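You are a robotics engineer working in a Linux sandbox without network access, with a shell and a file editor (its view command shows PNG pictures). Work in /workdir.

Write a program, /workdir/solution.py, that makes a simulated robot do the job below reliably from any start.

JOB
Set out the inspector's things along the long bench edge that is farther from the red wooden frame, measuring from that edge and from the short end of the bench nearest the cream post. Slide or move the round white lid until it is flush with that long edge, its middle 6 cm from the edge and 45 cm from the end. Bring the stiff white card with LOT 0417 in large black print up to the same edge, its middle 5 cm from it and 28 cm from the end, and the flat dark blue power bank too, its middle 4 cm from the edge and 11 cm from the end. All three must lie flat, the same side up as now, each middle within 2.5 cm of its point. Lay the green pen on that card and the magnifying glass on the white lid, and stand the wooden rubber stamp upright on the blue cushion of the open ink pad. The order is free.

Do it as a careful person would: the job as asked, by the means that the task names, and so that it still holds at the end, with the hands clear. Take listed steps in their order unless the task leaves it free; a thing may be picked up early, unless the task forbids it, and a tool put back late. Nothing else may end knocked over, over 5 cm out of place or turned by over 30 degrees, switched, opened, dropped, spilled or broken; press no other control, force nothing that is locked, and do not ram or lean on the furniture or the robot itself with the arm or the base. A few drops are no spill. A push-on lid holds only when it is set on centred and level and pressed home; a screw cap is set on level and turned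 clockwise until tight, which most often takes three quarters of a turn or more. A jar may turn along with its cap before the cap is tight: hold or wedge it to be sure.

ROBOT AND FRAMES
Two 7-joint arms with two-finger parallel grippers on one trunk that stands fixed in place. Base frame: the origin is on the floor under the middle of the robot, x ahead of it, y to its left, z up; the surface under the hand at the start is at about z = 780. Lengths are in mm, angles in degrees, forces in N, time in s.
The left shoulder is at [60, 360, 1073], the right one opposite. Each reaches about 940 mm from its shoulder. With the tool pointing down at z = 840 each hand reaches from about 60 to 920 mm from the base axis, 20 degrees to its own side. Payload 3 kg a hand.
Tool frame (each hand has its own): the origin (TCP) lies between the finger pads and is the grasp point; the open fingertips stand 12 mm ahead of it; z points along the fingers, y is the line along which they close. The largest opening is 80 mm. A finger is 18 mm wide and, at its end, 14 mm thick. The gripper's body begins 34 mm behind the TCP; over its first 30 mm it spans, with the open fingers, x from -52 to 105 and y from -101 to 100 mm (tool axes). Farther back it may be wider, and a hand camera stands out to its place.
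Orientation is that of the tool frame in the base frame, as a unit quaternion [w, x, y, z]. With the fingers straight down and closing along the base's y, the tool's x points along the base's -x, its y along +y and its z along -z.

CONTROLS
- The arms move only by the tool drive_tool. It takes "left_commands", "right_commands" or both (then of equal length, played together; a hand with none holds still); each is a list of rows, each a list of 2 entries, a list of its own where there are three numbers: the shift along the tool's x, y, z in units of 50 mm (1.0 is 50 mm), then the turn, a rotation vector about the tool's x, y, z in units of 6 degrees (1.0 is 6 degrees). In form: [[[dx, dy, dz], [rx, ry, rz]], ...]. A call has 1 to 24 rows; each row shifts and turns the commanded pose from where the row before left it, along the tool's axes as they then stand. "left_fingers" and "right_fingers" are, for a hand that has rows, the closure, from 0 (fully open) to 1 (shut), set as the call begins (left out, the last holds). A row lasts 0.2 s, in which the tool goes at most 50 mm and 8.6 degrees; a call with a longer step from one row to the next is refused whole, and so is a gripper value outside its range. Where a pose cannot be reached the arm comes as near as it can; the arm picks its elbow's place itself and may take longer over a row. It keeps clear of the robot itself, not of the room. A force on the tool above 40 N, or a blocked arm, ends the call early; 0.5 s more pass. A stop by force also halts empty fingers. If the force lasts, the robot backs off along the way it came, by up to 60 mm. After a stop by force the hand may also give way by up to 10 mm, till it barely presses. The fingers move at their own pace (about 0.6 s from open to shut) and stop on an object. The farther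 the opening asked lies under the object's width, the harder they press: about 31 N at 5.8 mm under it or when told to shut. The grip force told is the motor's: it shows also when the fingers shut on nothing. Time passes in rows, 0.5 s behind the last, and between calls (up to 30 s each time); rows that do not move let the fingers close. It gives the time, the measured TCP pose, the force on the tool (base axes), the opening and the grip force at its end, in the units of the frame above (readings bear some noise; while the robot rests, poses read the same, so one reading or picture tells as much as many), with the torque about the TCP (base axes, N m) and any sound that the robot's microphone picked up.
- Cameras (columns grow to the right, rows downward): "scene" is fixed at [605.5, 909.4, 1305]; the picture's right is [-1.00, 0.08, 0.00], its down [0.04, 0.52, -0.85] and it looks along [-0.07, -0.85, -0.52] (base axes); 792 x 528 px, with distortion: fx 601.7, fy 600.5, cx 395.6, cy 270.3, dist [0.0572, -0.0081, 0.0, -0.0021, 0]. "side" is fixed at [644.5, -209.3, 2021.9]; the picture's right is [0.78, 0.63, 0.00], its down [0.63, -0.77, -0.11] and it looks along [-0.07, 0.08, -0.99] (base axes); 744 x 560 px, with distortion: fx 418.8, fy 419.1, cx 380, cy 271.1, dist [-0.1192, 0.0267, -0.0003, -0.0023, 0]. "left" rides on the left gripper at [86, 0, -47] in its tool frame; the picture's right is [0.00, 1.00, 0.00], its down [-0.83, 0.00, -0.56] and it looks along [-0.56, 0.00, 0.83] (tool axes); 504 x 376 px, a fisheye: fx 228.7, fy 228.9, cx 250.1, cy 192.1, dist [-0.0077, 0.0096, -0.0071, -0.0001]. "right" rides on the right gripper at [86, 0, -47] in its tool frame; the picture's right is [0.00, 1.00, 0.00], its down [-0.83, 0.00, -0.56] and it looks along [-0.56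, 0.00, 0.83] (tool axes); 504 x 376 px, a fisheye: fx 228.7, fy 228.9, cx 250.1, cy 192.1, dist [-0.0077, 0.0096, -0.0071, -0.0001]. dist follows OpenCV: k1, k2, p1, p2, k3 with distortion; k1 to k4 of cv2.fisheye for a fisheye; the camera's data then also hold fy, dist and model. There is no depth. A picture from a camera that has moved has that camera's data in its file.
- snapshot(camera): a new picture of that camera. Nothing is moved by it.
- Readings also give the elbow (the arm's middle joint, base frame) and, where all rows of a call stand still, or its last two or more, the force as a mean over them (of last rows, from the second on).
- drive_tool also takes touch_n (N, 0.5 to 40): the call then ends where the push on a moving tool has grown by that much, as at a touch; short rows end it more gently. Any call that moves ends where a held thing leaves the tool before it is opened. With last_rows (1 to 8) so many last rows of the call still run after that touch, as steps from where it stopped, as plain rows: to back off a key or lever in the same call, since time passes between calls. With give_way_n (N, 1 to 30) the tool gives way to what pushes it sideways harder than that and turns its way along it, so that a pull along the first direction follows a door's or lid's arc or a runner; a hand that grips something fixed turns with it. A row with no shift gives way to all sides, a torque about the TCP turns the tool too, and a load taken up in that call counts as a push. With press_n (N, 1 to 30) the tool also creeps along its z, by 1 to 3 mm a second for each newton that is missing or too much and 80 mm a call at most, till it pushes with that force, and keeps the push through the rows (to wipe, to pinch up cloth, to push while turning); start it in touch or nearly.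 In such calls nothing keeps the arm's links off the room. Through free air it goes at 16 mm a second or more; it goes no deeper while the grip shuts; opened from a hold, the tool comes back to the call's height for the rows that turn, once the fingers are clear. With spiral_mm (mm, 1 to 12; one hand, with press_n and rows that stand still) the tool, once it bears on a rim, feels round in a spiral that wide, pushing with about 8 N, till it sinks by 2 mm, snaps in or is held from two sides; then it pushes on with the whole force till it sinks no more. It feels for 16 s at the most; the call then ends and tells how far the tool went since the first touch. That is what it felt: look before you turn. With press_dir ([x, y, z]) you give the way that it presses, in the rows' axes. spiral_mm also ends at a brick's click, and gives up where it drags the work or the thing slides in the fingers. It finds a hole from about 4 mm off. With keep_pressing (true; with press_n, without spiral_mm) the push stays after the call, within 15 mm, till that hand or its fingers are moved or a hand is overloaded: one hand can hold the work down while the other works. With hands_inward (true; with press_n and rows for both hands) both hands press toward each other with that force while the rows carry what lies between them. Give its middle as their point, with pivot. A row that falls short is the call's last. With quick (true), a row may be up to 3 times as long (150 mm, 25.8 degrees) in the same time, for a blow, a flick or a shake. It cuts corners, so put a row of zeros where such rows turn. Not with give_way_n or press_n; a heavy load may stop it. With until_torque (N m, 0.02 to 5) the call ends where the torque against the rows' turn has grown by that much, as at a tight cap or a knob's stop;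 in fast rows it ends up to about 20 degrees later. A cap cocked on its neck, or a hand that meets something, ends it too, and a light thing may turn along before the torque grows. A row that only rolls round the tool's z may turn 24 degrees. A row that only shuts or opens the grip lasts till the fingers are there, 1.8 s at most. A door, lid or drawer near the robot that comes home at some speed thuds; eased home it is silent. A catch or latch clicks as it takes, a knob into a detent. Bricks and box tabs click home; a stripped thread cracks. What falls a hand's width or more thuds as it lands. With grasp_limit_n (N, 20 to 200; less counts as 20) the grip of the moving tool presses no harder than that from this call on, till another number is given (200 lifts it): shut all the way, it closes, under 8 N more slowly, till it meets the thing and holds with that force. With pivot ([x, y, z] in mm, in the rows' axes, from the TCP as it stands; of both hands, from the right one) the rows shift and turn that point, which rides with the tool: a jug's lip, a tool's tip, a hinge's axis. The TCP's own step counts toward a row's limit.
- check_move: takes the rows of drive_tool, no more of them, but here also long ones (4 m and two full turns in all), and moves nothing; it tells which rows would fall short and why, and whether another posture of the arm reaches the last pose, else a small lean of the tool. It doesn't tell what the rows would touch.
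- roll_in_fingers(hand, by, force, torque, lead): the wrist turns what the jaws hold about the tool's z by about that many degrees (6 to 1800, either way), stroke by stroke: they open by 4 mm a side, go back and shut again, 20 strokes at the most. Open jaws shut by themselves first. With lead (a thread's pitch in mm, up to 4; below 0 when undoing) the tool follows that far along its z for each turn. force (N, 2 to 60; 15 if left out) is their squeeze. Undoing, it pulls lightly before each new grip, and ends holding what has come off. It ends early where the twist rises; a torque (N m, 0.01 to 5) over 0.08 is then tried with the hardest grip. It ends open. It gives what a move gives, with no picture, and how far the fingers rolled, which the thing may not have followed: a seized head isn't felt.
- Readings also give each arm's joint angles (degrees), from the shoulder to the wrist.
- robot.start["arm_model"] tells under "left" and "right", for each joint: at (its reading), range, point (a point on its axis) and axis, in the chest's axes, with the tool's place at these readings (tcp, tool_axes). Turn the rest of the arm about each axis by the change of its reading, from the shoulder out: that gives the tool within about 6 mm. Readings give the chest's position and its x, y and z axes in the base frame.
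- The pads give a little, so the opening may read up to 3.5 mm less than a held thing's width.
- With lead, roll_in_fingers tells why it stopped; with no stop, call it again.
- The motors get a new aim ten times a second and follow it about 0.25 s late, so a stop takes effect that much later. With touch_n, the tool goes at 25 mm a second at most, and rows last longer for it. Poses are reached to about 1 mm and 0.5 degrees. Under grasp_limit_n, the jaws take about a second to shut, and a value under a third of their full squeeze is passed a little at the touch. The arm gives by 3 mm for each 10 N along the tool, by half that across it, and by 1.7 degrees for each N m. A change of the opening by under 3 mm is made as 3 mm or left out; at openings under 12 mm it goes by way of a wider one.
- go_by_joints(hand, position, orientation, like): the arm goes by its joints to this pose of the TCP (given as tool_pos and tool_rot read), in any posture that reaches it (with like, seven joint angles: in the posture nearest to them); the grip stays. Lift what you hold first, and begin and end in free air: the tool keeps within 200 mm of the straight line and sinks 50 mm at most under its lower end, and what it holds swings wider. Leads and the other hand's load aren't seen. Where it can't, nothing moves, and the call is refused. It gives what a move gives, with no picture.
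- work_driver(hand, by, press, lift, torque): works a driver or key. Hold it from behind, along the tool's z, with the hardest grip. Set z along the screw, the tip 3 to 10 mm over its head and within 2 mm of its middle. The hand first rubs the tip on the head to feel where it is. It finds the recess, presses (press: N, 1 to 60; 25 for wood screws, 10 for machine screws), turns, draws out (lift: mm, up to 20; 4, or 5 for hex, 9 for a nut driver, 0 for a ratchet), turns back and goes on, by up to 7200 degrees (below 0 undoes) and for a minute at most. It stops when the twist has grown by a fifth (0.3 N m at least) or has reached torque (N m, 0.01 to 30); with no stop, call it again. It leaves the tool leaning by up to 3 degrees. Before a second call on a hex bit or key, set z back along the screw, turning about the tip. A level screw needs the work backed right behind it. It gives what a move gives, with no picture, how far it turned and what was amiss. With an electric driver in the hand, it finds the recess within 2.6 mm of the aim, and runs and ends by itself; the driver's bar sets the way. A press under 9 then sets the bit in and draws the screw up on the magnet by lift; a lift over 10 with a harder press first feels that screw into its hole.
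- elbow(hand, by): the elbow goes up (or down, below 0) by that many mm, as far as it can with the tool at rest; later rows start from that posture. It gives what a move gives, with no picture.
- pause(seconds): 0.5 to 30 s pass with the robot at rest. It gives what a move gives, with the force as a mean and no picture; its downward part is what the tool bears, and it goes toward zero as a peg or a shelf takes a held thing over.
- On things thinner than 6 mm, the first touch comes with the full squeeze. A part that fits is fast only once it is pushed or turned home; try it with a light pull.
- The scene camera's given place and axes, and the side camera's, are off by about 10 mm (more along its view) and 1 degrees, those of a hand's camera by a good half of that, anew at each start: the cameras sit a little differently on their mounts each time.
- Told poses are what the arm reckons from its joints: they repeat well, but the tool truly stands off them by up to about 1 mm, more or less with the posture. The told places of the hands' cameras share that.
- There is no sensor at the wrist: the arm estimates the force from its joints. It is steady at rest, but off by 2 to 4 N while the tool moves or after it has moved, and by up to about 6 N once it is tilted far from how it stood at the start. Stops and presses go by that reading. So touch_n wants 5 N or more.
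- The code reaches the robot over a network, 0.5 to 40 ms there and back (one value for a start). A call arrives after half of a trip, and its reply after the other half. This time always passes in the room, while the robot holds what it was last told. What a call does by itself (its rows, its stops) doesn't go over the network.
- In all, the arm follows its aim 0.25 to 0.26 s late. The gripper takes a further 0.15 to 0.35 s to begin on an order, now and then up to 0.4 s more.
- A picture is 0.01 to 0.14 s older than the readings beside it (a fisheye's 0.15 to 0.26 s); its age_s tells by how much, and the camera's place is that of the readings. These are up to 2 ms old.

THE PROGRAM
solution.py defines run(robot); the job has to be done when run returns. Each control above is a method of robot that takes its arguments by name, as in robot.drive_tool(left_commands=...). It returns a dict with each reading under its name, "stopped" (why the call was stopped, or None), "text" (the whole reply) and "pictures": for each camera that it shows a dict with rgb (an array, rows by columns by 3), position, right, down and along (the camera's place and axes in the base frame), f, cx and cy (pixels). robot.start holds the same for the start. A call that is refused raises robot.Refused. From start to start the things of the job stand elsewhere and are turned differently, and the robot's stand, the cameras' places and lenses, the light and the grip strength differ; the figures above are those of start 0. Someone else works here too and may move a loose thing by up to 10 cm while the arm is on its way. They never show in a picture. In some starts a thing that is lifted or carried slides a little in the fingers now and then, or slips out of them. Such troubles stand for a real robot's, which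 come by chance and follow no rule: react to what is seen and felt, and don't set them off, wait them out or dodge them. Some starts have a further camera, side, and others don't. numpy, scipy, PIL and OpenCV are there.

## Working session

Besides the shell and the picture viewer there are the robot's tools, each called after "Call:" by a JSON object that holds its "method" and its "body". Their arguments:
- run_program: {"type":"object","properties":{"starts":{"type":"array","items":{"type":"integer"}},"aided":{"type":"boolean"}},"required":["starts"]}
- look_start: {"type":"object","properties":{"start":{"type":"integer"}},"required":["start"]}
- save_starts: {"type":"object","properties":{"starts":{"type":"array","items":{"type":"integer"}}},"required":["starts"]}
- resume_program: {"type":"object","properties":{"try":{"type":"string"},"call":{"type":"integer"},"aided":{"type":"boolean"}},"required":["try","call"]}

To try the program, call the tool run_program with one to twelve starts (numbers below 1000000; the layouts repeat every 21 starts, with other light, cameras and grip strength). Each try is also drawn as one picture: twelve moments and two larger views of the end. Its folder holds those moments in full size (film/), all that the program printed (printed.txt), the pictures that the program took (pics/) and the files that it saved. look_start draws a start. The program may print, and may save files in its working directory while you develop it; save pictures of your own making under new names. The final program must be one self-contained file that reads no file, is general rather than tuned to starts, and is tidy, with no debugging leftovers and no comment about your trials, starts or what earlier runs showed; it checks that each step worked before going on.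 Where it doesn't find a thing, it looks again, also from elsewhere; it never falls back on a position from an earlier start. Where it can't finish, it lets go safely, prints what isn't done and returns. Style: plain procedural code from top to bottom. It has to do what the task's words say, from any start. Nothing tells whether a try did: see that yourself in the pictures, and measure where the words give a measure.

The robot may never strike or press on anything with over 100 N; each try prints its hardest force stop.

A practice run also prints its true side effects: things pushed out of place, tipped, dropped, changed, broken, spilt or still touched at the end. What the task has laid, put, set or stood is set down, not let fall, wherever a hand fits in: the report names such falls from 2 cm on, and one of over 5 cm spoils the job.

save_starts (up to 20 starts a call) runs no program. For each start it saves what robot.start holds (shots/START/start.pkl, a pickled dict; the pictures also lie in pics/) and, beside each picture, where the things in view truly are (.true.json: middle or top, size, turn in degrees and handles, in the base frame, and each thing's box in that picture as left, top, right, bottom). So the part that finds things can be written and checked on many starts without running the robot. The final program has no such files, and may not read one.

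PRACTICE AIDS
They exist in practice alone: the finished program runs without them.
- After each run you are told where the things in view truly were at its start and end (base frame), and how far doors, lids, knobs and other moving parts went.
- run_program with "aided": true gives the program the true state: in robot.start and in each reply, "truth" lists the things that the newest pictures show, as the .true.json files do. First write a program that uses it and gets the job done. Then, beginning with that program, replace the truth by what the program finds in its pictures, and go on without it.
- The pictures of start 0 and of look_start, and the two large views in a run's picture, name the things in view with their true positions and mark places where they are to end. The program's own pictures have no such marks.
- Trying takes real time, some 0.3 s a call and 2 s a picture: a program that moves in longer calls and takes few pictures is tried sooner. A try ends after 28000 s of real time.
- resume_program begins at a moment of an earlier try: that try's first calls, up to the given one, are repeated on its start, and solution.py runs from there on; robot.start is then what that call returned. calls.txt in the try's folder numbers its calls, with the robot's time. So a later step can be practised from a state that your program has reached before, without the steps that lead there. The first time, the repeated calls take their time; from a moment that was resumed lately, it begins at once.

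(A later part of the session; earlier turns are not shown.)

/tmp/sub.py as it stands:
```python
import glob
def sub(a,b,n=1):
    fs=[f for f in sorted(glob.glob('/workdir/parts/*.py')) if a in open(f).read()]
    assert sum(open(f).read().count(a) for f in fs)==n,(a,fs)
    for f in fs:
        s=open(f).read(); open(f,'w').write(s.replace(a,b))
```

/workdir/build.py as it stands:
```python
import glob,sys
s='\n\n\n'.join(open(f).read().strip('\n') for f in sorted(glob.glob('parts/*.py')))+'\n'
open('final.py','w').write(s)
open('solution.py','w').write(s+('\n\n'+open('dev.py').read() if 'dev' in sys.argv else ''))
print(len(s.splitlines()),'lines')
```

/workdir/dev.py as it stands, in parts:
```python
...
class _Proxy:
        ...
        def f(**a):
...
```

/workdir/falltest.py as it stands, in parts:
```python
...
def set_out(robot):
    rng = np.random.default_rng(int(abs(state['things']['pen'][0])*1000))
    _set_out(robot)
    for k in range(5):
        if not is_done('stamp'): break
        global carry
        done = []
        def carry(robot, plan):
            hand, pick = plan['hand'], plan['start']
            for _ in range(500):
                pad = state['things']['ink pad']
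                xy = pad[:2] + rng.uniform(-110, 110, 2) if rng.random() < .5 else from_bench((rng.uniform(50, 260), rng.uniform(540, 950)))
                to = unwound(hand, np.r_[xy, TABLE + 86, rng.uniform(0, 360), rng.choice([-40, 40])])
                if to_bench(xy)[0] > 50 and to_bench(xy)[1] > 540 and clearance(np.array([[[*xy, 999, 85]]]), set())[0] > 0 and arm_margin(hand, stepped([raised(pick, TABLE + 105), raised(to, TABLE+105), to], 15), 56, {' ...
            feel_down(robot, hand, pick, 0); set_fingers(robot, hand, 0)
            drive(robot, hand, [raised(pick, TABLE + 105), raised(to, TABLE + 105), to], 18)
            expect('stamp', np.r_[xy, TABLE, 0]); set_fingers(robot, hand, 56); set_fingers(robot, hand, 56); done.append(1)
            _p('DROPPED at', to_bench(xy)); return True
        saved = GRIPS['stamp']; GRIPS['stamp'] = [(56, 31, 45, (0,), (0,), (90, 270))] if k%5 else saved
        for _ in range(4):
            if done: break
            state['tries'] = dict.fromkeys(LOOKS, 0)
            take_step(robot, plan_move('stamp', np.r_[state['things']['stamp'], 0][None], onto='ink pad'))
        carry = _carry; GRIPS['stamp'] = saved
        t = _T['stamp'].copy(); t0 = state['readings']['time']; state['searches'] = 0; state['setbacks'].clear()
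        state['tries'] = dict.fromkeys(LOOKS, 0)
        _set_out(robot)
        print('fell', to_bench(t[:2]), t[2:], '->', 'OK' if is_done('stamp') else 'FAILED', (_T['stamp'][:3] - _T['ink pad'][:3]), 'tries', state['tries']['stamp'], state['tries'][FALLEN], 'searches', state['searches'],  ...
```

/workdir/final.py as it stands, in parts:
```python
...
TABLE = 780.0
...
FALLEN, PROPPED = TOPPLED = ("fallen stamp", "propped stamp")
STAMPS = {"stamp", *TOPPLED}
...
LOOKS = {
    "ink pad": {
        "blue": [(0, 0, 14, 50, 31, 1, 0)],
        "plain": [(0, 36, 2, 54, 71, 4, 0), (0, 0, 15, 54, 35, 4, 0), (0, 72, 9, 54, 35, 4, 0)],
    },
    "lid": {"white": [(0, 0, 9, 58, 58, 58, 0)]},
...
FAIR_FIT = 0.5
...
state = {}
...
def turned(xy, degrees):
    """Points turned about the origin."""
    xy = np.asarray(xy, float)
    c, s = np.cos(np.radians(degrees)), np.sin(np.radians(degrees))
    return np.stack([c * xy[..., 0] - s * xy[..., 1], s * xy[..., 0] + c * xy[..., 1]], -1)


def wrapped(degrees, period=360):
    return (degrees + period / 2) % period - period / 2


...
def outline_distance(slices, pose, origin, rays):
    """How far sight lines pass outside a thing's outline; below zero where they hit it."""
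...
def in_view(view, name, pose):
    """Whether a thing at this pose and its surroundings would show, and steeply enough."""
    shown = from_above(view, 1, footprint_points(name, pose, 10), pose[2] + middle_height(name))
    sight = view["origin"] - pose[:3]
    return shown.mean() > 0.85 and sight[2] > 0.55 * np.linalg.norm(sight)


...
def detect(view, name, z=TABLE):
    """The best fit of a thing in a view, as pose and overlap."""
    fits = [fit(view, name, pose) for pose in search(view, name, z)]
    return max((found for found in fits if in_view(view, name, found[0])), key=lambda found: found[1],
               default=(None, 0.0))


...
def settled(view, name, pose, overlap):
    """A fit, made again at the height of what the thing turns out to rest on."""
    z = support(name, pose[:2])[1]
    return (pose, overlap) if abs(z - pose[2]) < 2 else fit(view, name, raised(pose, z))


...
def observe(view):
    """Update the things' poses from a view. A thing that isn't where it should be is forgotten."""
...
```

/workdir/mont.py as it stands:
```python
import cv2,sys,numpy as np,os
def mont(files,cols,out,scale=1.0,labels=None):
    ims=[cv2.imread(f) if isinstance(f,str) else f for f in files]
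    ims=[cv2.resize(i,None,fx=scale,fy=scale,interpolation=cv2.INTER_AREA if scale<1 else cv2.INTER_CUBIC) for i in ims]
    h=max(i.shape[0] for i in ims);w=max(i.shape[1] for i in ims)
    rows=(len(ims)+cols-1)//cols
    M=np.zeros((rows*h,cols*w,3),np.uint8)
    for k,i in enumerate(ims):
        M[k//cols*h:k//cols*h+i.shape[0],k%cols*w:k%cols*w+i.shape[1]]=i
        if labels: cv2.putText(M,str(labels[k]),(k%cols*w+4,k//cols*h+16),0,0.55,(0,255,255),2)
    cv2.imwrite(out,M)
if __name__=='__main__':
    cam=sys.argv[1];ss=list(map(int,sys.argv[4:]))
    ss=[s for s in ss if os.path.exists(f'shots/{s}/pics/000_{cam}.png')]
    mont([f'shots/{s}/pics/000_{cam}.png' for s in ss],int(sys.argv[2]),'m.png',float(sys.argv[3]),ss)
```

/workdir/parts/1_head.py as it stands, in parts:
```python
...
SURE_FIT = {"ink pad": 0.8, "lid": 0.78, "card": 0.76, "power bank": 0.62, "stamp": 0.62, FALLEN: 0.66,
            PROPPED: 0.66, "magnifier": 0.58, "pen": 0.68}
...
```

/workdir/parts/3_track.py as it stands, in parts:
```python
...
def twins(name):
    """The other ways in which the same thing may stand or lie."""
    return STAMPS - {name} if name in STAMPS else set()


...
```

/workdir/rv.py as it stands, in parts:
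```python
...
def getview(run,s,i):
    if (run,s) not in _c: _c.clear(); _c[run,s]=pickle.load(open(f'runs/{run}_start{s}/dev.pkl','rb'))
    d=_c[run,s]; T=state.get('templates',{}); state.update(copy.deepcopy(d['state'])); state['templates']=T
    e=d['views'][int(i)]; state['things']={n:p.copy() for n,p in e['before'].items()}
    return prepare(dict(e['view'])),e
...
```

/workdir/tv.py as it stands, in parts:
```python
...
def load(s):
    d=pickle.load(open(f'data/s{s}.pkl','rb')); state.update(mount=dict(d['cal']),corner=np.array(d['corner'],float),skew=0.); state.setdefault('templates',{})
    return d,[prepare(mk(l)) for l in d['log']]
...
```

View /workdir/m.png

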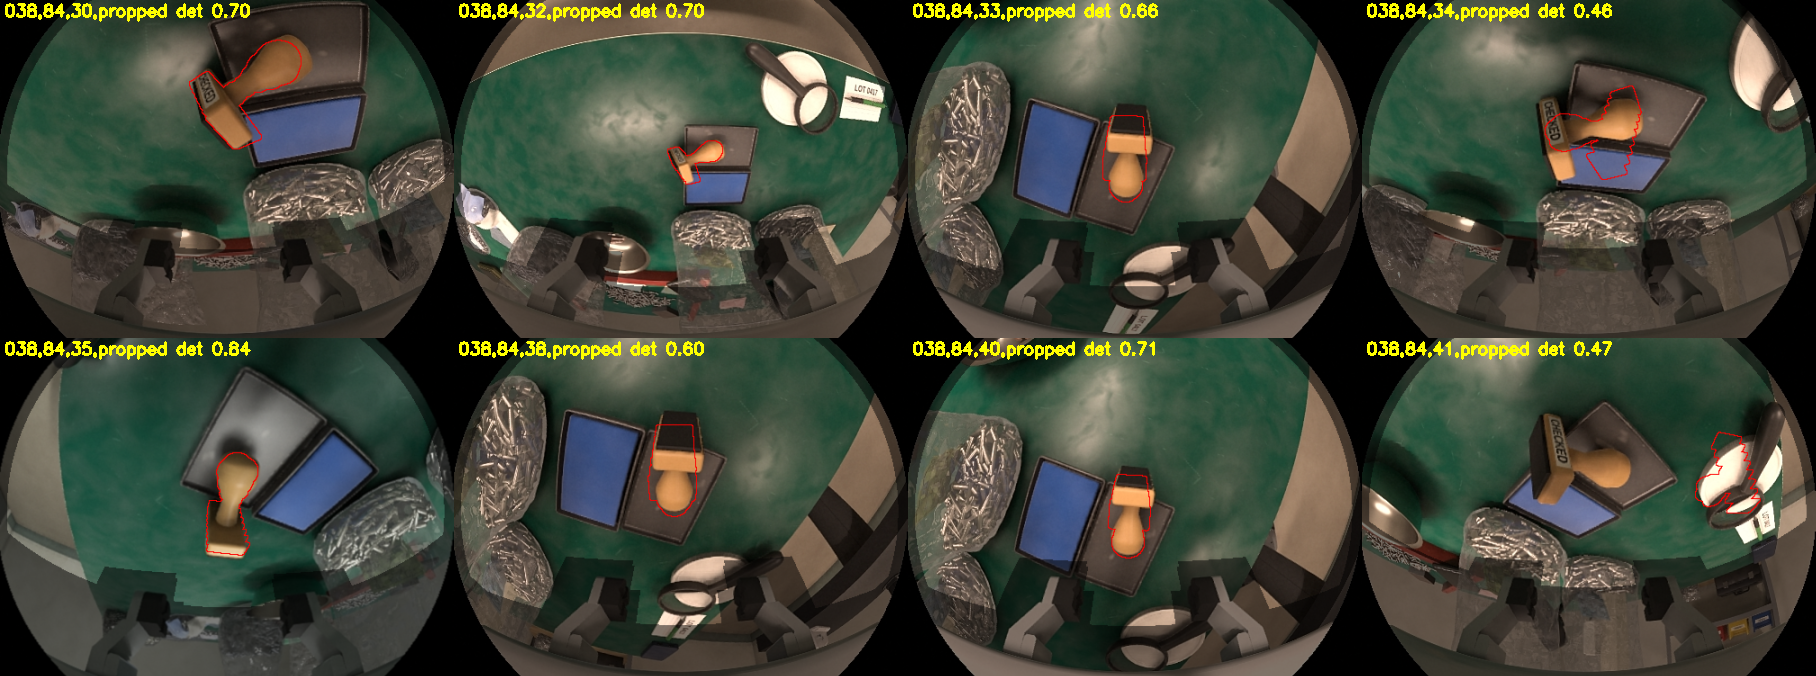

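```bash
cd /workdir && cat > /tmp/e.py <<'E'
from sub import sub
sub('''        "pale": [(0.36 * z - 56.5''','''        "wood": [(0.36 * z - 56.5''')
sub('''
# The room a thing takes up''','''PROPPED_SOLE = [(0.36 * z - 67, 0, z, 2, 14.5, 1, 0) for z in range(8, 65, 8)]  # black; it may hide the wood

# The room a thing takes up''')
sub('''    pools = []
''','''    if name == PROPPED:
        near[near] = outline_distance(PROPPED_SOLE, pose, view["origin"], view["rays"][near]) > 1
    pools = []
''')
sub('''        poses = [pose + [0, 0, 0, yaw] for pose in poses[:2] for yaw in (0, 60, 120)]
''','''        poses = [pose + [0, 0, 0, yaw] for pose in poses[:2] for yaw in (0, 60, 120)]
    if name == PROPPED:
        poses = [np.r_[pose[:2] + turned((-22, 0), pose[3]) + turned((22, 0), pose[3] + yaw), z, pose[3] + yaw]
                 for pose in poses[:2] for yaw in range(0, 360, 60)]
''')
E
cd /tmp && python3 e.py && cd /workdir && python3 build.py dev && cat > forms.py <<'E'
import os; os.environ['OMP_NUM_THREADS']='1'
import sys,glob,pickle,copy,collections
from multiprocessing import Pool
from final import *
import rv
def job(f):
    run,s=f.split('/')[1].split('_start'); d=pickle.load(open(f,'rb')); out=[]
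    for i,e in enumerate(d['views']):
        t=e['truth'].get('stamp')
        if t is None or e.get('close'): continue
        form='stamp' if t[4]<8 else FALLEN if abs(t[4]-89)<6 else PROPPED if t[4]>100 else None
        if form is None or (form=='stamp' and i%5) or (form==FALLEN and i%2): continue
        v,e=rv.getview(run,s,i)
        if not in_view(v,FALLEN,np.r_[t[:2],TABLE,0]) or np.linalg.norm(v['origin']-t[:3])>330: continue
        r=[]
        for n in('stamp',FALLEN,PROPPED):
            p,sc=detect(v,n)
            if sc>FAIR_FIT: p,sc=settled(v,n,p,sc)
            r.append(round(sc,2))
        out.append((form,run,s,i,r))
    return out
if __name__=='__main__':
    fs=[f for a in sys.argv[1:] for f in sorted(glob.glob(f'runs/{a}*/dev.pkl'))]
    R=sum(Pool(os.cpu_count()).map(job,fs,1),[]); pickle.dump(R,open('forms.pk','wb'))
    N=('stamp',FALLEN,PROPPED)
    for form in N:
        A=np.array([r[4] for r in R if r[0]==form])
        if len(A): print(form,len(A),'median',np.median(A,0),'wins',np.bincount(A.argmax(1),minlength=3), 'wrong sure', [(r[1:4],r[4]) for r in R if r[0]==form and N[np.argmax(r[4])]!=form and max(r[4])>.62][:12])
E
nproc; time python3 forms.py 038 037 036
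```

```text
1232 lines
2
stamp 22 median [0.9 0.6 0.7] wins [19  1  2] wrong sure [(('038', '93', 20), [0.0, 0.0, 0.85]), (('038', '93', 50), [0.9, 0.61, 0.93])]
fallen stamp 27 median [0.6 0.9 0.8] wins [ 0 24  3] wrong sure [(('038', '88', 86), [0.63, 0.65, 0.67]), (('038', '88', 88), [0.67, 0.68, 0.72])]
propped stamp 65 median [0.5 0.6 0.7] wins [ 1 12 52] wrong sure [(('038', '84', 32), [0.46, 0.74, 0.72]), (('038', '84', 41), [0.41, 0.63, 0.52]), (('038', '84', 56), [0.45, 0.67, 0.65])]
real	7m21.133s
user	13m38.752s
sys	0m1.048s
```

```bash
cd /workdir && cat > /tmp/e.py <<'E'
from sub import sub
sub('''        if not all(in_view(view, twin, things[twin]) for twin in twins(name) & things.keys()):
            continue
''','''        if not all(in_view(view, twin, things[twin]) for twin in twins(name) & things.keys()):
            continue
        rival = max((seen.get(twin, 0) for twin in twins(name)), default=0)
        if name == PROPPED and rival > GOOD_FIT:
            continue
''')
sub('''        outdone = any(seen.get(twin, 0) > overlap for twin in twins(name))
        if (found or (overlap > SURE_FIT[name] and not taken)) and not outdone:
''','''        if (found or (overlap > SURE_FIT[name] and not taken)) and overlap > rival:
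''')
sub('''FAIR_FIT = 0.5
''','''FAIR_FIT = 0.5
''')
sub('''"magnifier": 0.58, "pen": 0.68}
''','''"magnifier": 0.58, "pen": 0.68}
GOOD_FIT = 0.77  # a stamp that fits this well isn't taken for a propped one, whose outline fits it fairly too
''')
E
cd /tmp && python3 e.py && cd /workdir && python3 build.py dev && sed -e 's/rng.uniform(0, 360), rng.choice(\[-40, 40\])/rng.uniform(0, 360), -44 if pick[4] > 0 else 44/; s/(90, 270))\] if k%5 else saved/(0, 180))]; globals()["TILTS"] = (-20, 24)/; s/carry = _carry; GRIPS/globals()["TILTS"] = (0, -8, -14, -20, 12, 24); carry = _carry; GRIPS/; s/state\[.tries.\]\[FALLEN\]/state["tries"][FALLEN], state["tries"][PROPPED]/; s/TABLE + 86/TABLE + 76/' falltest.py > proptest.py && diff falltest.py proptest.py | grep '^>' | cut -c1-170
```

```text
1235 lines
>                 to = unwound(hand, np.r_[xy, TABLE + 76, rng.uniform(0, 360), -44 if pick[4] > 0 else 44])
>         saved = GRIPS['stamp']; GRIPS['stamp'] = [(56, 31, 45, (0,), (0,), (0, 180))]; globals()["TILTS"] = (-20, 24)
>         globals()["TILTS"] = (0, -8, -14, -20, 12, 24); carry = _carry; GRIPS['stamp'] = saved
>         print('fell', to_bench(t[:2]), t[2:], '->', 'OK' if is_done('stamp') else 'FAILED', (_T['stamp'][:3] - _T['ink pad'][:3]), 'tries', state['tries']['stamp'], sta
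```

Call:
{"method": "resume_program", "body": {"try": "038_start84", "call": 168, "aided": true}}

```text
start 84: the program ran to its end; ended at 621 s after 99 calls; force stops 0; side effects: none; picture: runs/040_start84/film.png
truly, at the start (base frame, mm): lid middle [750.0, 90.0, 785.0], turned 90.0 degrees; bare bench strip top [680.0, -120.0, 780.0], turned 90.0 degrees; inspection card middle [650.0, 262.0, 780.0], turned 90.0 degrees; power bank middle [792.0, 408.0, 787.0], turned 90.0 degrees; pen middle [605.0, -119.0, 785.0], turned -107.0 degrees; magnifying glass middle [644.0, -377.0, 789.0], turned 65.0 degrees; rubber stamp middle [780.0, -305.0, 819.0], turned -44.0 degrees; ink pad top [786.0, -60.0, 794.0], turned 90.0 degrees; ink pad middle [750.0, -60.0, 788.0], turned 90.0 degrees; green-slip bag middle [885.0, -53.0, 895.0], turned 90.0 degrees; rejected pin middle [916.0, -260.0, 788.0], turned 84.0 degrees; steel bowl middle [930.0, -260.0, 809.0], turned 90.0 degrees; rejected pin middle [930.0, -258.0, 788.0], turned -85.0 degrees; rejected pin middle [944.0, -263.0, 788.0], turned 98.0 degrees; large pin bag middle [974.0, -459.0, 910.0], turned 90.0 degrees
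truly, at the end (base frame, mm): lid middle [613.0, 49.0, 785.0], turned 92.0 degrees; bare bench strip top [680.0, -120.0, 780.0], turned 90.0 degrees; inspection card middle [604.0, 218.0, 780.0], turned 94.0 degrees; power bank middle [592.0, 390.0, 787.0], turned 90.0 degrees; pen middle [603.0, 222.0, 786.0], turned -86.0 degrees; magnifying glass middle [609.0, 42.0, 798.0], turned 60.0 degrees; rubber stamp middle [783.0, -56.0, 833.0], turned -92.0 degrees; ink pad top [786.0, -60.0, 794.0], turned 90.0 degrees
truly, parts that move: fan rotor turns from 0 (shut) to 360 (open) degrees: -0 at the start, -0 to -0 on the way, -0 at the end
All six things are set out.
calls 99 time 621.5 tries [0, 0, 0, 0, 4, 1, 4, 0, 0] searches 0
```

```bash
cd /workdir && grep -v "^    [0-9]" runs/040_start84/dev.txt | cut -c1-170 | head -50; cat proptest.py >> solution.py
```

```text
PLAN stamp right m17.0 c6.7 from [171.7 605.4] [ 59.4  17.3 -20. ] to [230.9 558.9] [ 73.4  -0.  -20. ] spot [230.9 558.9] 90 ('route', [], 89) 0.6s
  look#0 ink pad [234.4 559.8] z0 y90 e[-1.6 -1.2]; fallen stamp [154.3 575.7] z14 y120 s0.70
PLAN fallen stamp right m35.0 c38.5 from [154.3 575.7] [ 29.  120.1   0. ] to [ 90. 680.] [ 15. 100.   0.] spot [ 90. 680.] 100 ('route', [], 45) 0.7s
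  look#1 ink pad [235.7 560.4] z0 y90 e[-0.3 -1.9]; stamp [173.1 605.2] z14 y143 e[  4.9 -12.5]
PLAN stamp right m16.2 c7.0 from [173.1 605.2] [ 73.4  53.  -20. ] to [231.7 560.4] [ 73.4  -0.2 -20. ] spot [231.7 560.4] 90 ('route', [], 89) 0.4s
  look#2 propped stamp [156.6 583.4] z14 y510 s0.70
PLAN propped stamp right m15.7 c38.5 from [191.1 603.5] [ 62.  -30.4   0. ] to [110.1 714.6] [ 48. -60.   0.] spot [ 90. 680.] 120 ('route', [], 78) 0.6s
  look#3 ink pad [234.7 558.8] z0 y90 e[-1.4 -0.3]; propped stamp [158.2 571.2] z14 y464 s0.88
PLAN propped stamp right m20.8 c40.1 from [168.1 609.9] [ 63.6 104.2  12. ] to [ 97.1 719.4] [ 49.6 100.   12. ] spot [ 90. 680.] 100 ('route', [], 80) 0.6s
  look#4 
PLAN propped stamp right m20.8 c38.6 from [168.1 609.9] [ 63.6 104.2  12. ] to [ 97.1 719.4] [ 49.6 100.   12. ] spot [ 90. 680.] 100 ('route', [], 80) 0.6s
  close#5 propped stamp True score 0.63 shift 4.8 true 0.0
      TRUE stamp [718. -94. 805. 106. 104.] -> [716. -94. 805. 125. 106.]
      TRUE stamp [716. -94. 805. 125. 106.] -> [715. -93. 821. 124. 106.]
      TRUE stamp [715. -93. 821. 124. 106.] -> [ 646. -202.  821.  120.  106.]
      TRUE stamp [ 646. -202.  821.  120.  106.] -> [ 646. -203.  815.  120.  106.]
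      TRUE stamp [ 646. -202.  816.  121.  105.] -> [ 645. -202.  804.  112.  107.]
      TRUE stamp [ 645. -202.  804.  112.  107.] -> [ 646. -202.  803.  102.  108.]
  look#6 propped stamp [ 91.4 678. ] z0 y100 s0.87
PLAN propped stamp right m7.8 c16.6 from [ 91.4 678. ] [ 18.  100.2  42. ] to [ 91.4 678. ] [ 60.1 100.2 -43. ] spot [ 91.4 678. ] 100 ('route', [[91.0, 678.0], [91.0, 67
  close#7 propped stamp True score 0.86 shift 3.5 true 0.0
      TRUE stamp [ 646. -202.  803.  101.  108.] -> [ 645. -202.  811.  101.  108.]
      TRUE stamp [ 645. -202.  811.  101.  108.] -> [ 643. -184.  830.  -80.   23.]
      TRUE stamp [ 643. -184.  830.  -80.   23.] -> [ 643. -185.  828.  -80.   23.]
      TRUE stamp [ 643. -185.  827.  -80.   23.] -> [ 646. -202.  819.  -80.    0.]
  look#8 stamp [ 95.3 699.4] z0 y283 e[-1.1  1.5]
PLAN stamp right m15.0 c6.7 from [ 95.3 699.4] [ 58.8 -17.3 -14. ] to [230.6 552.8] [ 72.8 -29.7 -14. ] spot [230.6 552.8] 270 ('route', [], 89) 0.3s
  look#9 
PLAN stamp right m15.0 c5.2 from [ 95.3 699.4] [ 58.8 -17.3 -14. ] to [230.6 552.8] [ 72.8 -29.7 -14. ] spot [230.6 552.8] 270 ('route', [], 89) 0.3s
  close#10 stamp True score 0.93 shift 3.4 true 1.9
      TRUE stamp [ 646. -202.  819.  -80.    0.] -> [ 647. -200.  819.  -80.    1.]
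      TRUE stamp [ 647. -200.  819.  -80.    1.] -> [ 646. -201.  849.  -80.    1.]
      TRUE stamp [ 646. -201.  849.  -80.    1.] -> [783. -56. 849. -92.   1.]
  close#11 ink pad True score 0.96 shift 0.5 true 1.4
      TRUE stamp [782. -55. 849. -92.   1.] -> [782. -56. 841. -92.   1.]
      TRUE stamp [782. -56. 841. -92.   1.] -> [783. -56. 833. -92.   1.]
  look#12 ink pad [234.5 558.3] z0 y90 e[-1.6  0.2]; stamp [234.4 555.9] z14 y270 e[ 1.3 -1.4]
PLAN none
  look#13 lid [ 63.6 447.9] z0 y-0 e[0.9 2.1]; magnifier [ 59.  455.8] z10 y60 e[0.2 1.2]
  look#14 lid [ 63.4 449.8] z0 y-0 e[0.6 0.2]; card [ 53.6 280.1] z0 y94 e[0.4 0.9]; magnifier [ 58.7 456.3] z10 y60 e[-0.1  0.7]; pen [ 53.7 274.9] z0 y273 e[1.5 2.2]
  look#15 card [ 53.9 281.1] z0 y94 e[ 0.6 -0.1]; power bank [ 40.7 108.3] z0 y90 e[-0.   0.7]; pen [ 54.1 280.2] z0 y274 e[ 1.9 -3.2]
PLAN none
```

Call:
{"method": "run_program", "body": {"starts": [116,88,93], "aided": true}}

```text
start 116: the program ran to its end; ended at 1522 s after 639 calls; force stops 0; side effects: stamp tipped; stamp on the floor; picture: runs/041_start116/film.png
truly, at the start (base frame, mm): lid middle [550.0, 90.0, 785.0], turned 90.0 degrees; bare bench strip top [480.0, -120.0, 780.0], turned 90.0 degrees; inspection card middle [408.0, 389.0, 780.0], turned 90.0 degrees; power bank middle [540.0, 429.0, 787.0], turned 90.0 degrees; pen middle [363.0, -121.0, 785.0], turned -89.0 degrees; magnifying glass middle [466.0, -241.0, 789.0], turned -92.0 degrees; rubber stamp middle [615.0, -347.0, 819.0], turned -81.0 degrees; ink pad top [490.0, -42.0, 794.0], turned -94.0 degrees; blue-slip bag middle [685.0, 111.0, 910.0], turned 90.0 degrees; ink pad middle [526.0, -45.0, 788.0], turned -94.0 degrees; black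 desk fan plug middle [844.0, 255.0, 915.0], turned 90.0 degrees; green-slip bag middle [685.0, -53.0, 895.0], turned 90.0 degrees; black desk fan cord middle [875.0, 253.0, 813.0]
truly, at the end (base frame, mm): lid middle [411.0, 61.0, 785.0], turned 91.0 degrees; bare bench strip top [480.0, -120.0, 780.0], turned 90.0 degrees; inspection card middle [401.0, 223.0, 780.0], turned 90.0 degrees; power bank middle [389.0, 389.0, 787.0], turned 90.0 degrees; pen middle [400.0, 225.0, 786.0], turned -90.0 degrees; magnifying glass middle [414.0, 67.0, 798.0], turned -105.0 degrees; rubber stamp middle [366.0, -188.0, 23.0], turned -29.0 degrees; ink pad top [491.0, -43.0, 794.0], turned -93.0 degrees; stud bag middle [467.0, -897.0, 880.0], turned 90.0 degrees; collar bag middle [667.0, -699.0, 815.0], turned 90.0 degrees; blue rag middle [679.0, -721.0, 813.0], its own corners [[742.0, -817.0, 783.0], [767.0, -658.0, 781.0], [630.0, -631.0, 796.0], [592.0, -778.0, 782.0]], 68% lying open
fell [207.7 703. ] [803.  21. 108.] -> OK [ 0.  3. 39.] tries 5 0 11 searches 3 405s
fell [205.1 558. ] [807.  65. 108.] -> OK [-2.  3. 39.] tries 2 0 3 searches 0 140s
fell [122.6 732.7] [795. -90.  89.] -> OK [-4.  4. 39.] tries 2 4 0 searches 1 154s
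fell [135.9 643.8] [795. 118.  89.] -> OK [ 3.  5. 39.] tries 2 5 0 searches 1 155s
fell [ 15.7 691.5] [ 23. -29. 108.] -> FAILED [-125. -145. -771.] tries 0 0 0 searches 1 138s
Not done: stamp
calls 639 time 1521.5 tries [0, 0, 0, 0, 0, 0, 0, 0, 0] searches 1

start 88: the program ran to its end; ended at 1373 s after 616 calls; force stops 0; side effects: none; picture: runs/041_start88/film.png
truly, at the start (base frame, mm): lid middle [650.0, 90.0, 785.0], turned 90.0 degrees; bare bench strip top [580.0, -120.0, 780.0], turned 90.0 degrees; inspection card middle [677.0, 227.0, 780.0], turned 90.0 degrees; power bank middle [708.0, 375.0, 787.0], turned 90.0 degrees; pen middle [521.0, -114.0, 785.0], turned 115.0 degrees; magnifying glass middle [603.0, -470.0, 789.0], turned 90.0 degrees; rubber stamp middle [680.0, -246.0, 819.0], turned 126.0 degrees; ink pad top [648.0, -135.0, 794.0], turned -7.0 degrees; ink pad middle [652.0, -99.0, 788.0], turned -7.0 degrees; blue-slip bag middle [785.0, 112.0, 910.0], turned 90.0 degrees; green-slip bag middle [785.0, -52.0, 895.0], turned 90.0 degrees; black desk fan plug middle [944.0, 255.0, 915.0], turned 90.0 degrees; steel bowl middle [830.0, -260.0, 809.0], turned 90.0 degrees; rejected pin middle [816.0, -260.0, 788.0], turned 84.0 degrees; rejected pin middle [830.0, -258.0, 788.0], turned -85.0 degrees
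truly, at the end (base frame, mm): lid middle [510.0, 51.0, 785.0], turned 91.0 degrees; bare bench strip top [580.0, -120.0, 780.0], turned 90.0 degrees; inspection card middle [502.0, 221.0, 780.0], turned 89.0 degrees; power bank middle [489.0, 390.0, 787.0], turned 90.0 degrees; pen middle [503.0, 222.0, 786.0], turned 88.0 degrees; magnifying glass middle [508.0, 42.0, 798.0], turned 75.0 degrees; rubber stamp middle [649.0, -134.0, 833.0], turned 171.0 degrees; ink pad top [648.0, -133.0, 794.0], turned -8.0 degrees; stud bag middle [568.0, -897.0, 880.0], turned 90.0 degrees
truly, parts that move: fan rotor turns from 0 (shut) to 360 (open) degrees: -0 at the start, -0 to -0 on the way, -0 at the end
fell [ 69.  618.4] [ 803. -136.  108.] -> OK [-1.  0. 39.] tries 4 1 2 searches 0 144s
fell [100.1 531.4] [798. -38.  96.] -> OK [-3. -2. 39.] tries 3 4 2 searches 0 197s
fell [148.  586.5] [801. -76. 104.] -> OK [-2. -1. 39.] tries 2 5 1 searches 0 174s
fell [ 99.1 553.4] [803.  50. 108.] -> OK [-2.  0. 39.] tries 3 0 6 searches 0 188s
fell [ 87.  623.4] [803.  62. 108.] -> OK [ 1. -1. 39.] tries 3 0 2 searches 0 126s
All six things are set out.
calls 616 time 1372.5 tries [0, 0, 0, 0, 3, 0, 2, 0, 0] searches 0

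start 93: the program ran to its end; ended at 1703 s after 691 calls; force stops 0; side effects: none; picture: runs/041_start93/film.png
truly, at the start (base frame, mm): lid middle [550.0, 90.0, 785.0], turned 90.0 degrees; bare bench strip top [480.0, -120.0, 780.0], turned 90.0 degrees; inspection card middle [424.0, 320.0, 780.0], turned 90.0 degrees; power bank middle [607.0, 310.0, 787.0], turned 90.0 degrees; pen middle [390.0, -130.0, 785.0], turned 90.0 degrees; magnifying glass middle [435.0, -508.0, 789.0], turned -51.0 degrees; rubber stamp middle [581.0, -333.0, 819.0], turned 26.0 degrees; ink pad top [507.0, -118.0, 794.0], turned -5.0 degrees; ink pad middle [510.0, -82.0, 788.0], turned -5.0 degrees; green-slip bag middle [685.0, -52.0, 895.0], turned 90.0 degrees; blue-slip bag middle [685.0, 112.0, 910.0], turned 90.0 degrees; steel bowl middle [730.0, -260.0, 809.0], turned 90.0 degrees; rejected pin middle [716.0, -260.0, 788.0], turned 84.0 degrees; rejected pin middle [730.0, -258.0, 788.0], turned -85.0 degrees; rejected pin middle [744.0, -263.0, 788.0], turned 98.0 degrees; black desk fan plug middle [844.0, 255.0, 915.0], turned 90.0 degrees
truly, at the end (base frame, mm): lid middle [412.0, 54.0, 785.0], turned 90.0 degrees; bare bench strip top [480.0, -120.0, 780.0], turned 90.0 degrees; inspection card middle [401.0, 215.0, 780.0], turned 90.0 degrees; power bank middle [390.0, 390.0, 787.0], turned 90.0 degrees; pen middle [403.0, 217.0, 786.0], turned 90.0 degrees; magnifying glass middle [407.0, 46.0, 798.0], turned 60.0 degrees; rubber stamp middle [514.0, -69.0, 833.0], turned 171.0 degrees; ink pad top [515.0, -68.0, 794.0], turned -6.0 degrees; stud bag middle [468.0, -897.0, 880.0], turned 90.0 degrees; collar bag middle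 [667.0, -698.0, 815.0], turned 90.0 degrees; blue rag middle [679.0, -720.0, 813.0], its own corners [[742.0, -817.0, 783.0], [767.0, -657.0, 781.0], [630.0, -631.0, 796.0], [592.0, -777.0, 782.0]], 68% lying open
truly, parts that move: fan rotor turns from 0 (shut) to 360 (open) degrees: -0 at the start, -0 to -0 on the way, -0 at the end
fell [132.9 568.7] [812.  80.  97.] -> OK [-2.  1. 39.] tries 5 1 4 searches 1 216s
fell [ 78.8 649.7] [803. -83. 108.] -> OK [ 0.  2. 39.] tries 3 0 4 searches 1 206s
fell [ 97.8 586.7] [810. 135.  92.] -> OK [-1.  0. 39.] tries 10 3 5 searches 0 344s
fell [ 58.8 626.7] [803.   4. 108.] -> OK [ 0.  0. 39.] tries 3 0 6 searches 0 183s
fell [161.8 609.7] [817. -37. 108.] -> OK [-1. -1. 39.] tries 7 0 5 searches 1 249s
All six things are set out.
calls 691 time 1703.5 tries [0, 0, 0, 0, 7, 0, 5, 0, 0] searches 1
```

```bash
cd /workdir && awk '/DROPPED/{c++} c==1' runs/041_start116/dev.txt | grep -v "^    [0-9]" | sed 's/(.route.*//; s/ink pad \[[^;]*;//' | cut -c1-130 | head -48; grep -c STOP runs/041_*/dev.txt; grep -h STOP runs/041_*/dev.txt | cut -c1-170; grep -h CLUTTER runs/041_*/dev.txt | head
```

```text
DROPPED at [215.9 700. ]
  look#33 propped stamp [183.7 711.5] z0 y201 s0.85
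PLAN propped stamp right m27.0 c35.0 from [221.  697.1] [48.  21.1  0. ] to [127.6 726.4] [48. 20.  0.] spot [ 90. 740.] 200 
  look#34 propped stamp [188.6 710.1] z0 y561 s0.95
PLAN propped stamp right m26.5 c36.9 from [226.1 696.2] [48.  20.5  0. ] to [120.7 714.4] [48. 40.  0.] spot [ 90. 740.] 220 
  close#35 propped stamp True score 0.94 shift 1.2 true 0.0
      TRUE stamp [ 558. -199.  803.   20.  108.] -> [ 558. -199.  834.   21.  108.]
      TRUE stamp [ 558. -199.  834.   21.  108.] -> [ 457. -223.  833.   40.  108.]
      TRUE stamp [ 457. -223.  833.   40.  108.] -> [ 457. -223.  828.   41.  108.]
      TRUE stamp [ 456. -223.  828.   40.  108.] -> [ 457. -222.  810.   39.  109.]
      TRUE stamp [ 457. -222.  810.   39.  109.] -> [ 457. -222.  803.   40.  109.]
  look#36 stamp [107.2 724.7] z0 y41 e[0.5 1. ]
PLAN stamp right m23.2 c1.3 from [107.2 724.7] [57.  41.2  0. ] to [141.1 541.4] [71.  86.9  0. ] spot [141.1 541.4] 447 
  close#37 stamp True score 0.79 shift 1.4 true 1.1
  look#38 stamp [110.4 723.5] z0 y39 e[3.7 2.2]
PLAN stamp right m23.9 c2.7 from [110.4 723.5] [57.   9.3  0. ] to [141.1 541.4] [71.  56.9  0. ] spot [141.1 541.4] 447 
  close#39 stamp True score 0.65 shift 3.2 true 4.4
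      TRUE stamp [ 457. -222.  803.   40.  108.] -> [ 499. -239.  803.  118.  108.]
  look#40 stamp MISSING
  look#41 stamp MISSING
  look#42 propped stamp [159.6 763.7] z0 y299 s0.70
PLAN propped stamp left m35.0 c39.3 from [140.3 728.7] [ 48. -61.   0.] to [120.7 714.4] [  48. -140.    0.] spot [ 90. 740.] 220 
  look#43 stamp MISSING
  look#44 propped stamp [161.4 762.5] z0 y341 s0.69
PLAN propped stamp right m24.9 c37.3 from [123.5 749.5] [ 48.  -18.7   0. ] to [156.8 779.4] [ 48. 100.   0.] spot [150. 740.] 100
  look#45 stamp MISSING
  look#46 propped stamp [159.9 762. ] z0 y340 s0.68
PLAN propped stamp right m30.5 c39.7 from [122.4 748.1] [ 49.6 -20.2  12. ] to [156.8 779.4] [ 49.6 100.   12. ] spot [150. 740.] 
  look#47 propped stamp [159.8 760.6] z0 y340 s0.66
PLAN propped stamp right m30.5 c38.2 from [122.3 746.5] [ 49.6 -20.5  12. ] to [156.8 779.4] [ 49.6 100.   12. ] spot [150. 740.] 
  close#48 propped stamp True score 0.46 shift 10.0 true 0.0
  look#49 propped stamp [159.4 762.8] z0 y306 s0.80
PLAN propped stamp right m16.6 c38.9 from [136.1 730.2] [ 48.  -54.3   0. ] to [156.8 779.4] [ 48. 100.   0.] spot [150. 740.] 100
  look#50 
PLAN propped stamp right m26.5 c39.8 from [136.1 730.2] [ 48.  125.7   0. ] to [120.7 714.4] [48. 40.  0.] spot [ 90. 740.] 220 
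  look#51 propped stamp [158.9 762.5] z0 y298 s0.96
PLAN propped stamp right m26.5 c38.4 from [140.5 727. ] [ 48.  117.6   0. ] to [120.7 714.4] [48. 40.  0.] spot [ 90. 740.] 220 
  close#52 propped stamp True score 0.87 shift 0.9 true 0.0
      TRUE stamp [ 499. -239.  803.  118.  108.] -> [ 499. -239.  832.  118.  108.]
      TRUE stamp [ 499. -239.  832.  118.  108.] -> [ 457. -221.  832.   42.  108.]
      TRUE stamp [ 457. -221.  832.   42.  108.] -> [ 458. -222.  827.   42.  108.]
      TRUE stamp [ 458. -222.  827.   42.  108.] -> [ 457. -222.  827.   40.  108.]
      TRUE stamp [ 457. -222.  827.   40.  108.] -> [ 458. -222.  809.   42.  108.]
      TRUE stamp [ 458. -222.  809.   42.  108.] -> [ 458. -222.  803.   42.  108.]
      TRUE stamp [ 458. -222.  803.   42.  108.] -> [ 457. -222.  803.   40.  108.]
  look#53 stamp [107.6 724.8] z0 y41 e[0.9 0.9]
PLAN stamp right m23.3 c3.0 from [107.6 724.8] [57.  71.3  0. ] to [141.1 541.4] [ 71.  116.9   0. ] spot [141.1 541.4] 447 
  close#54 stamp True score 0.66 shift 6.2 true 1.3
runs/041_start116/dev.txt:0
runs/041_start88/dev.txt:0
runs/041_start93/dev.txt:0
```

```bash
cd /workdir && cat > /tmp/e.py <<'E'
from sub import sub
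sub('''    if name == PROPPED:
        near[near] = outline_distance(PROPPED_SOLE, pose, view["origin"], view["rays"][near]) > 1
''','')
sub('''            d = outline_distance(slices, pose, view["origin"], rays)
            yield''','''            d = outline_distance(slices, pose, view["origin"], rays)
            if name == PROPPED:
                d[outline_distance(PROPPED_SOLE, pose, view["origin"], rays) < 1] = np.inf
            yield''')
sub('''    things, seen = state["things"], {}
''','''    things, before, seen = state["things"], dict(state["things"]), {}
''')
sub('''        if name == PROPPED and rival > GOOD_FIT:
            continue
        known = things.get(name, state["last known"].get(name))
''','''        if name == PROPPED and name not in before and rival > GOOD_FIT:
            continue
        known = before.get(name, state["last known"].get(name))
''')
sub('''GOOD_FIT = 0.77  # a stamp that fits this well isn't taken for a propped one, whose outline fits it fairly too''','''GOOD_FIT = 0.77  # a stamp that fits this well isn't newly taken for a propped one, which looks much like it''')
E
cd /tmp && python3 e.py && cd /workdir && python3 build.py dev && cat > forms2.py <<'E'
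import os; os.environ['OMP_NUM_THREADS']='1'
import sys,glob,pickle
from multiprocessing import Pool
from final import *
import rv
def job(f):
    run,s=f.split('/')[1].split('_start'); d=pickle.load(open(f,'rb')); out=[]
    for i,e in enumerate(d['views']):
        t=e['truth'].get('stamp')
        if t is None or e.get('close') or t[2]<700: continue
        form='stamp' if t[4]<8 else FALLEN if abs(t[4]-89)<4 else PROPPED if t[4]>102 else None
        if form is None or (form=='stamp' and PROPPED not in e['before']): continue
        v,e=rv.getview(run,s,i)
        if not in_view(v,FALLEN,np.r_[t[:2],TABLE,0]) or np.linalg.norm(v['origin']-t[:3])>330: continue
        for n in list(state['things']):
            if n not in STAMPS|{'ink pad'}: state['things'].pop(n)
        keep=dict(LOOKS)
        for n in keep:
            if n not in STAMPS: LOOKS.pop(n)
        state['last known']={}; state['missed']=[]; state['doubts']={n:np.inf for n in keep}
        seen=observe(v); LOOKS.clear(); LOOKS.update(keep)
        got=[n for n in STAMPS if n in state['things']]
        out.append((form,got[0] if got else None,[n for n in e['before'] if n in STAMPS],s,i,{k[:4]:round(x,2) for k,x in seen.items()}, round(wrapped(state['things'][PROPPED][3]-t[3],180)) if got==[PROPPED] else 0))
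    return out
if __name__=='__main__':
    fs=[f for a in sys.argv[1:] for f in sorted(glob.glob(f'runs/{a}*/dev.pkl'))]
    R=sum(Pool(2).map(job,fs,1),[])
    import collections; print(collections.Counter((r[0],r[1]) for r in R))
    for r in R:
        if r[0]!=r[1] or abs(r[-1])>15: print(r)
E
time python3 forms2.py 041
```

```text
1235 lines
Still running in the background as job /tmp/bash_jobs.1000/2a4cf243175f (pid 9410).
```

```bash
cat /tmp/bash_jobs.1000/2a4cf243175f/stdout | cut -c1-170 | head -40
```

```text
1235 lines
Counter({('propped stamp', 'propped stamp'): 40, ('fallen stamp', 'fallen stamp'): 16, ('propped stamp', None): 10, ('stamp', 'stamp'): 10, ('fallen stamp', 'propped stam
('propped stamp', 'stamp', ['stamp'], '116', 38, {'stam': 0.78}, 0)
('propped stamp', None, ['stamp'], '116', 40, {}, 0)
('propped stamp', None, [], '116', 41, {}, 0)
('propped stamp', None, ['propped stamp'], '116', 43, {}, 0)
('propped stamp', 'propped stamp', [], '116', 44, {'prop': 0.74}, 36)
('propped stamp', 'propped stamp', ['propped stamp'], '116', 45, {'prop': 0.55}, 51)
('propped stamp', None, [], '116', 46, {}, 0)
('propped stamp', 'propped stamp', ['propped stamp'], '116', 47, {'prop': 0.68}, 37)
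('propped stamp', 'propped stamp', ['propped stamp'], '116', 49, {'prop': 0.77}, 23)
('propped stamp', None, ['propped stamp'], '116', 50, {}, 0)
('propped stamp', 'fallen stamp', ['stamp'], '88', 39, {'fall': 0.78}, 0)
('propped stamp', 'stamp', ['fallen stamp'], '88', 40, {'stam': 0.8}, 0)
('propped stamp', 'propped stamp', ['fallen stamp'], '88', 76, {'stam': 0.65, 'fall': 0.75, 'prop': 0.78}, -85)
('propped stamp', 'stamp', ['stamp'], '88', 94, {'stam': 0.78}, 0)
('propped stamp', None, ['propped stamp'], '88', 96, {}, 0)
('propped stamp', None, [], '88', 98, {}, 0)
('stamp', 'propped stamp', ['propped stamp'], '88', 103, {}, 1)
('propped stamp', None, ['stamp'], '88', 115, {}, 0)
('fallen stamp', 'stamp', ['stamp'], '93', 75, {'stam': 0.68}, 0)
('fallen stamp', 'propped stamp', ['stamp'], '93', 76, {'stam': 0.6, 'prop': 0.71}, -1)
('fallen stamp', 'propped stamp', ['stamp'], '93', 78, {'stam': 0.6, 'prop': 0.66}, -1)
('fallen stamp', 'propped stamp', [], '93', 80, {'prop': 0.67}, 13)
('fallen stamp', 'stamp', ['fallen stamp'], '93', 82, {'stam': 0.78}, 0)
('fallen stamp', 'propped stamp', ['fallen stamp'], '93', 84, {'stam': 0.69, 'prop': 0.76}, 1)
('fallen stamp', 'propped stamp', ['fallen stamp'], '93', 86, {'stam': 0.7, 'prop': 0.79}, 0)
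('fallen stamp', 'propped stamp', ['propped stamp'], '93', 87, {'stam': 0.68, 'prop': 0.83}, -1)
('propped stamp', 'stamp', ['stamp'], '93', 105, {'stam': 0.8}, 0)
('propped stamp', None, ['stamp'], '93', 106, {}, 0)
('propped stamp', None, [], '93', 109, {}, 0)
('stamp', 'propped stamp', ['propped stamp'], '93', 114, {}, 0)
```

```bash
cd /workdir && python3 build.py dev && sed -i 's/to_bench(xy)\[0\] > 50/to_bench(xy)[0] > 110/; s/for k in range(5)/for k in range(4)/' proptest.py && cat proptest.py >> solution.py
```

```text
1235 lines
```

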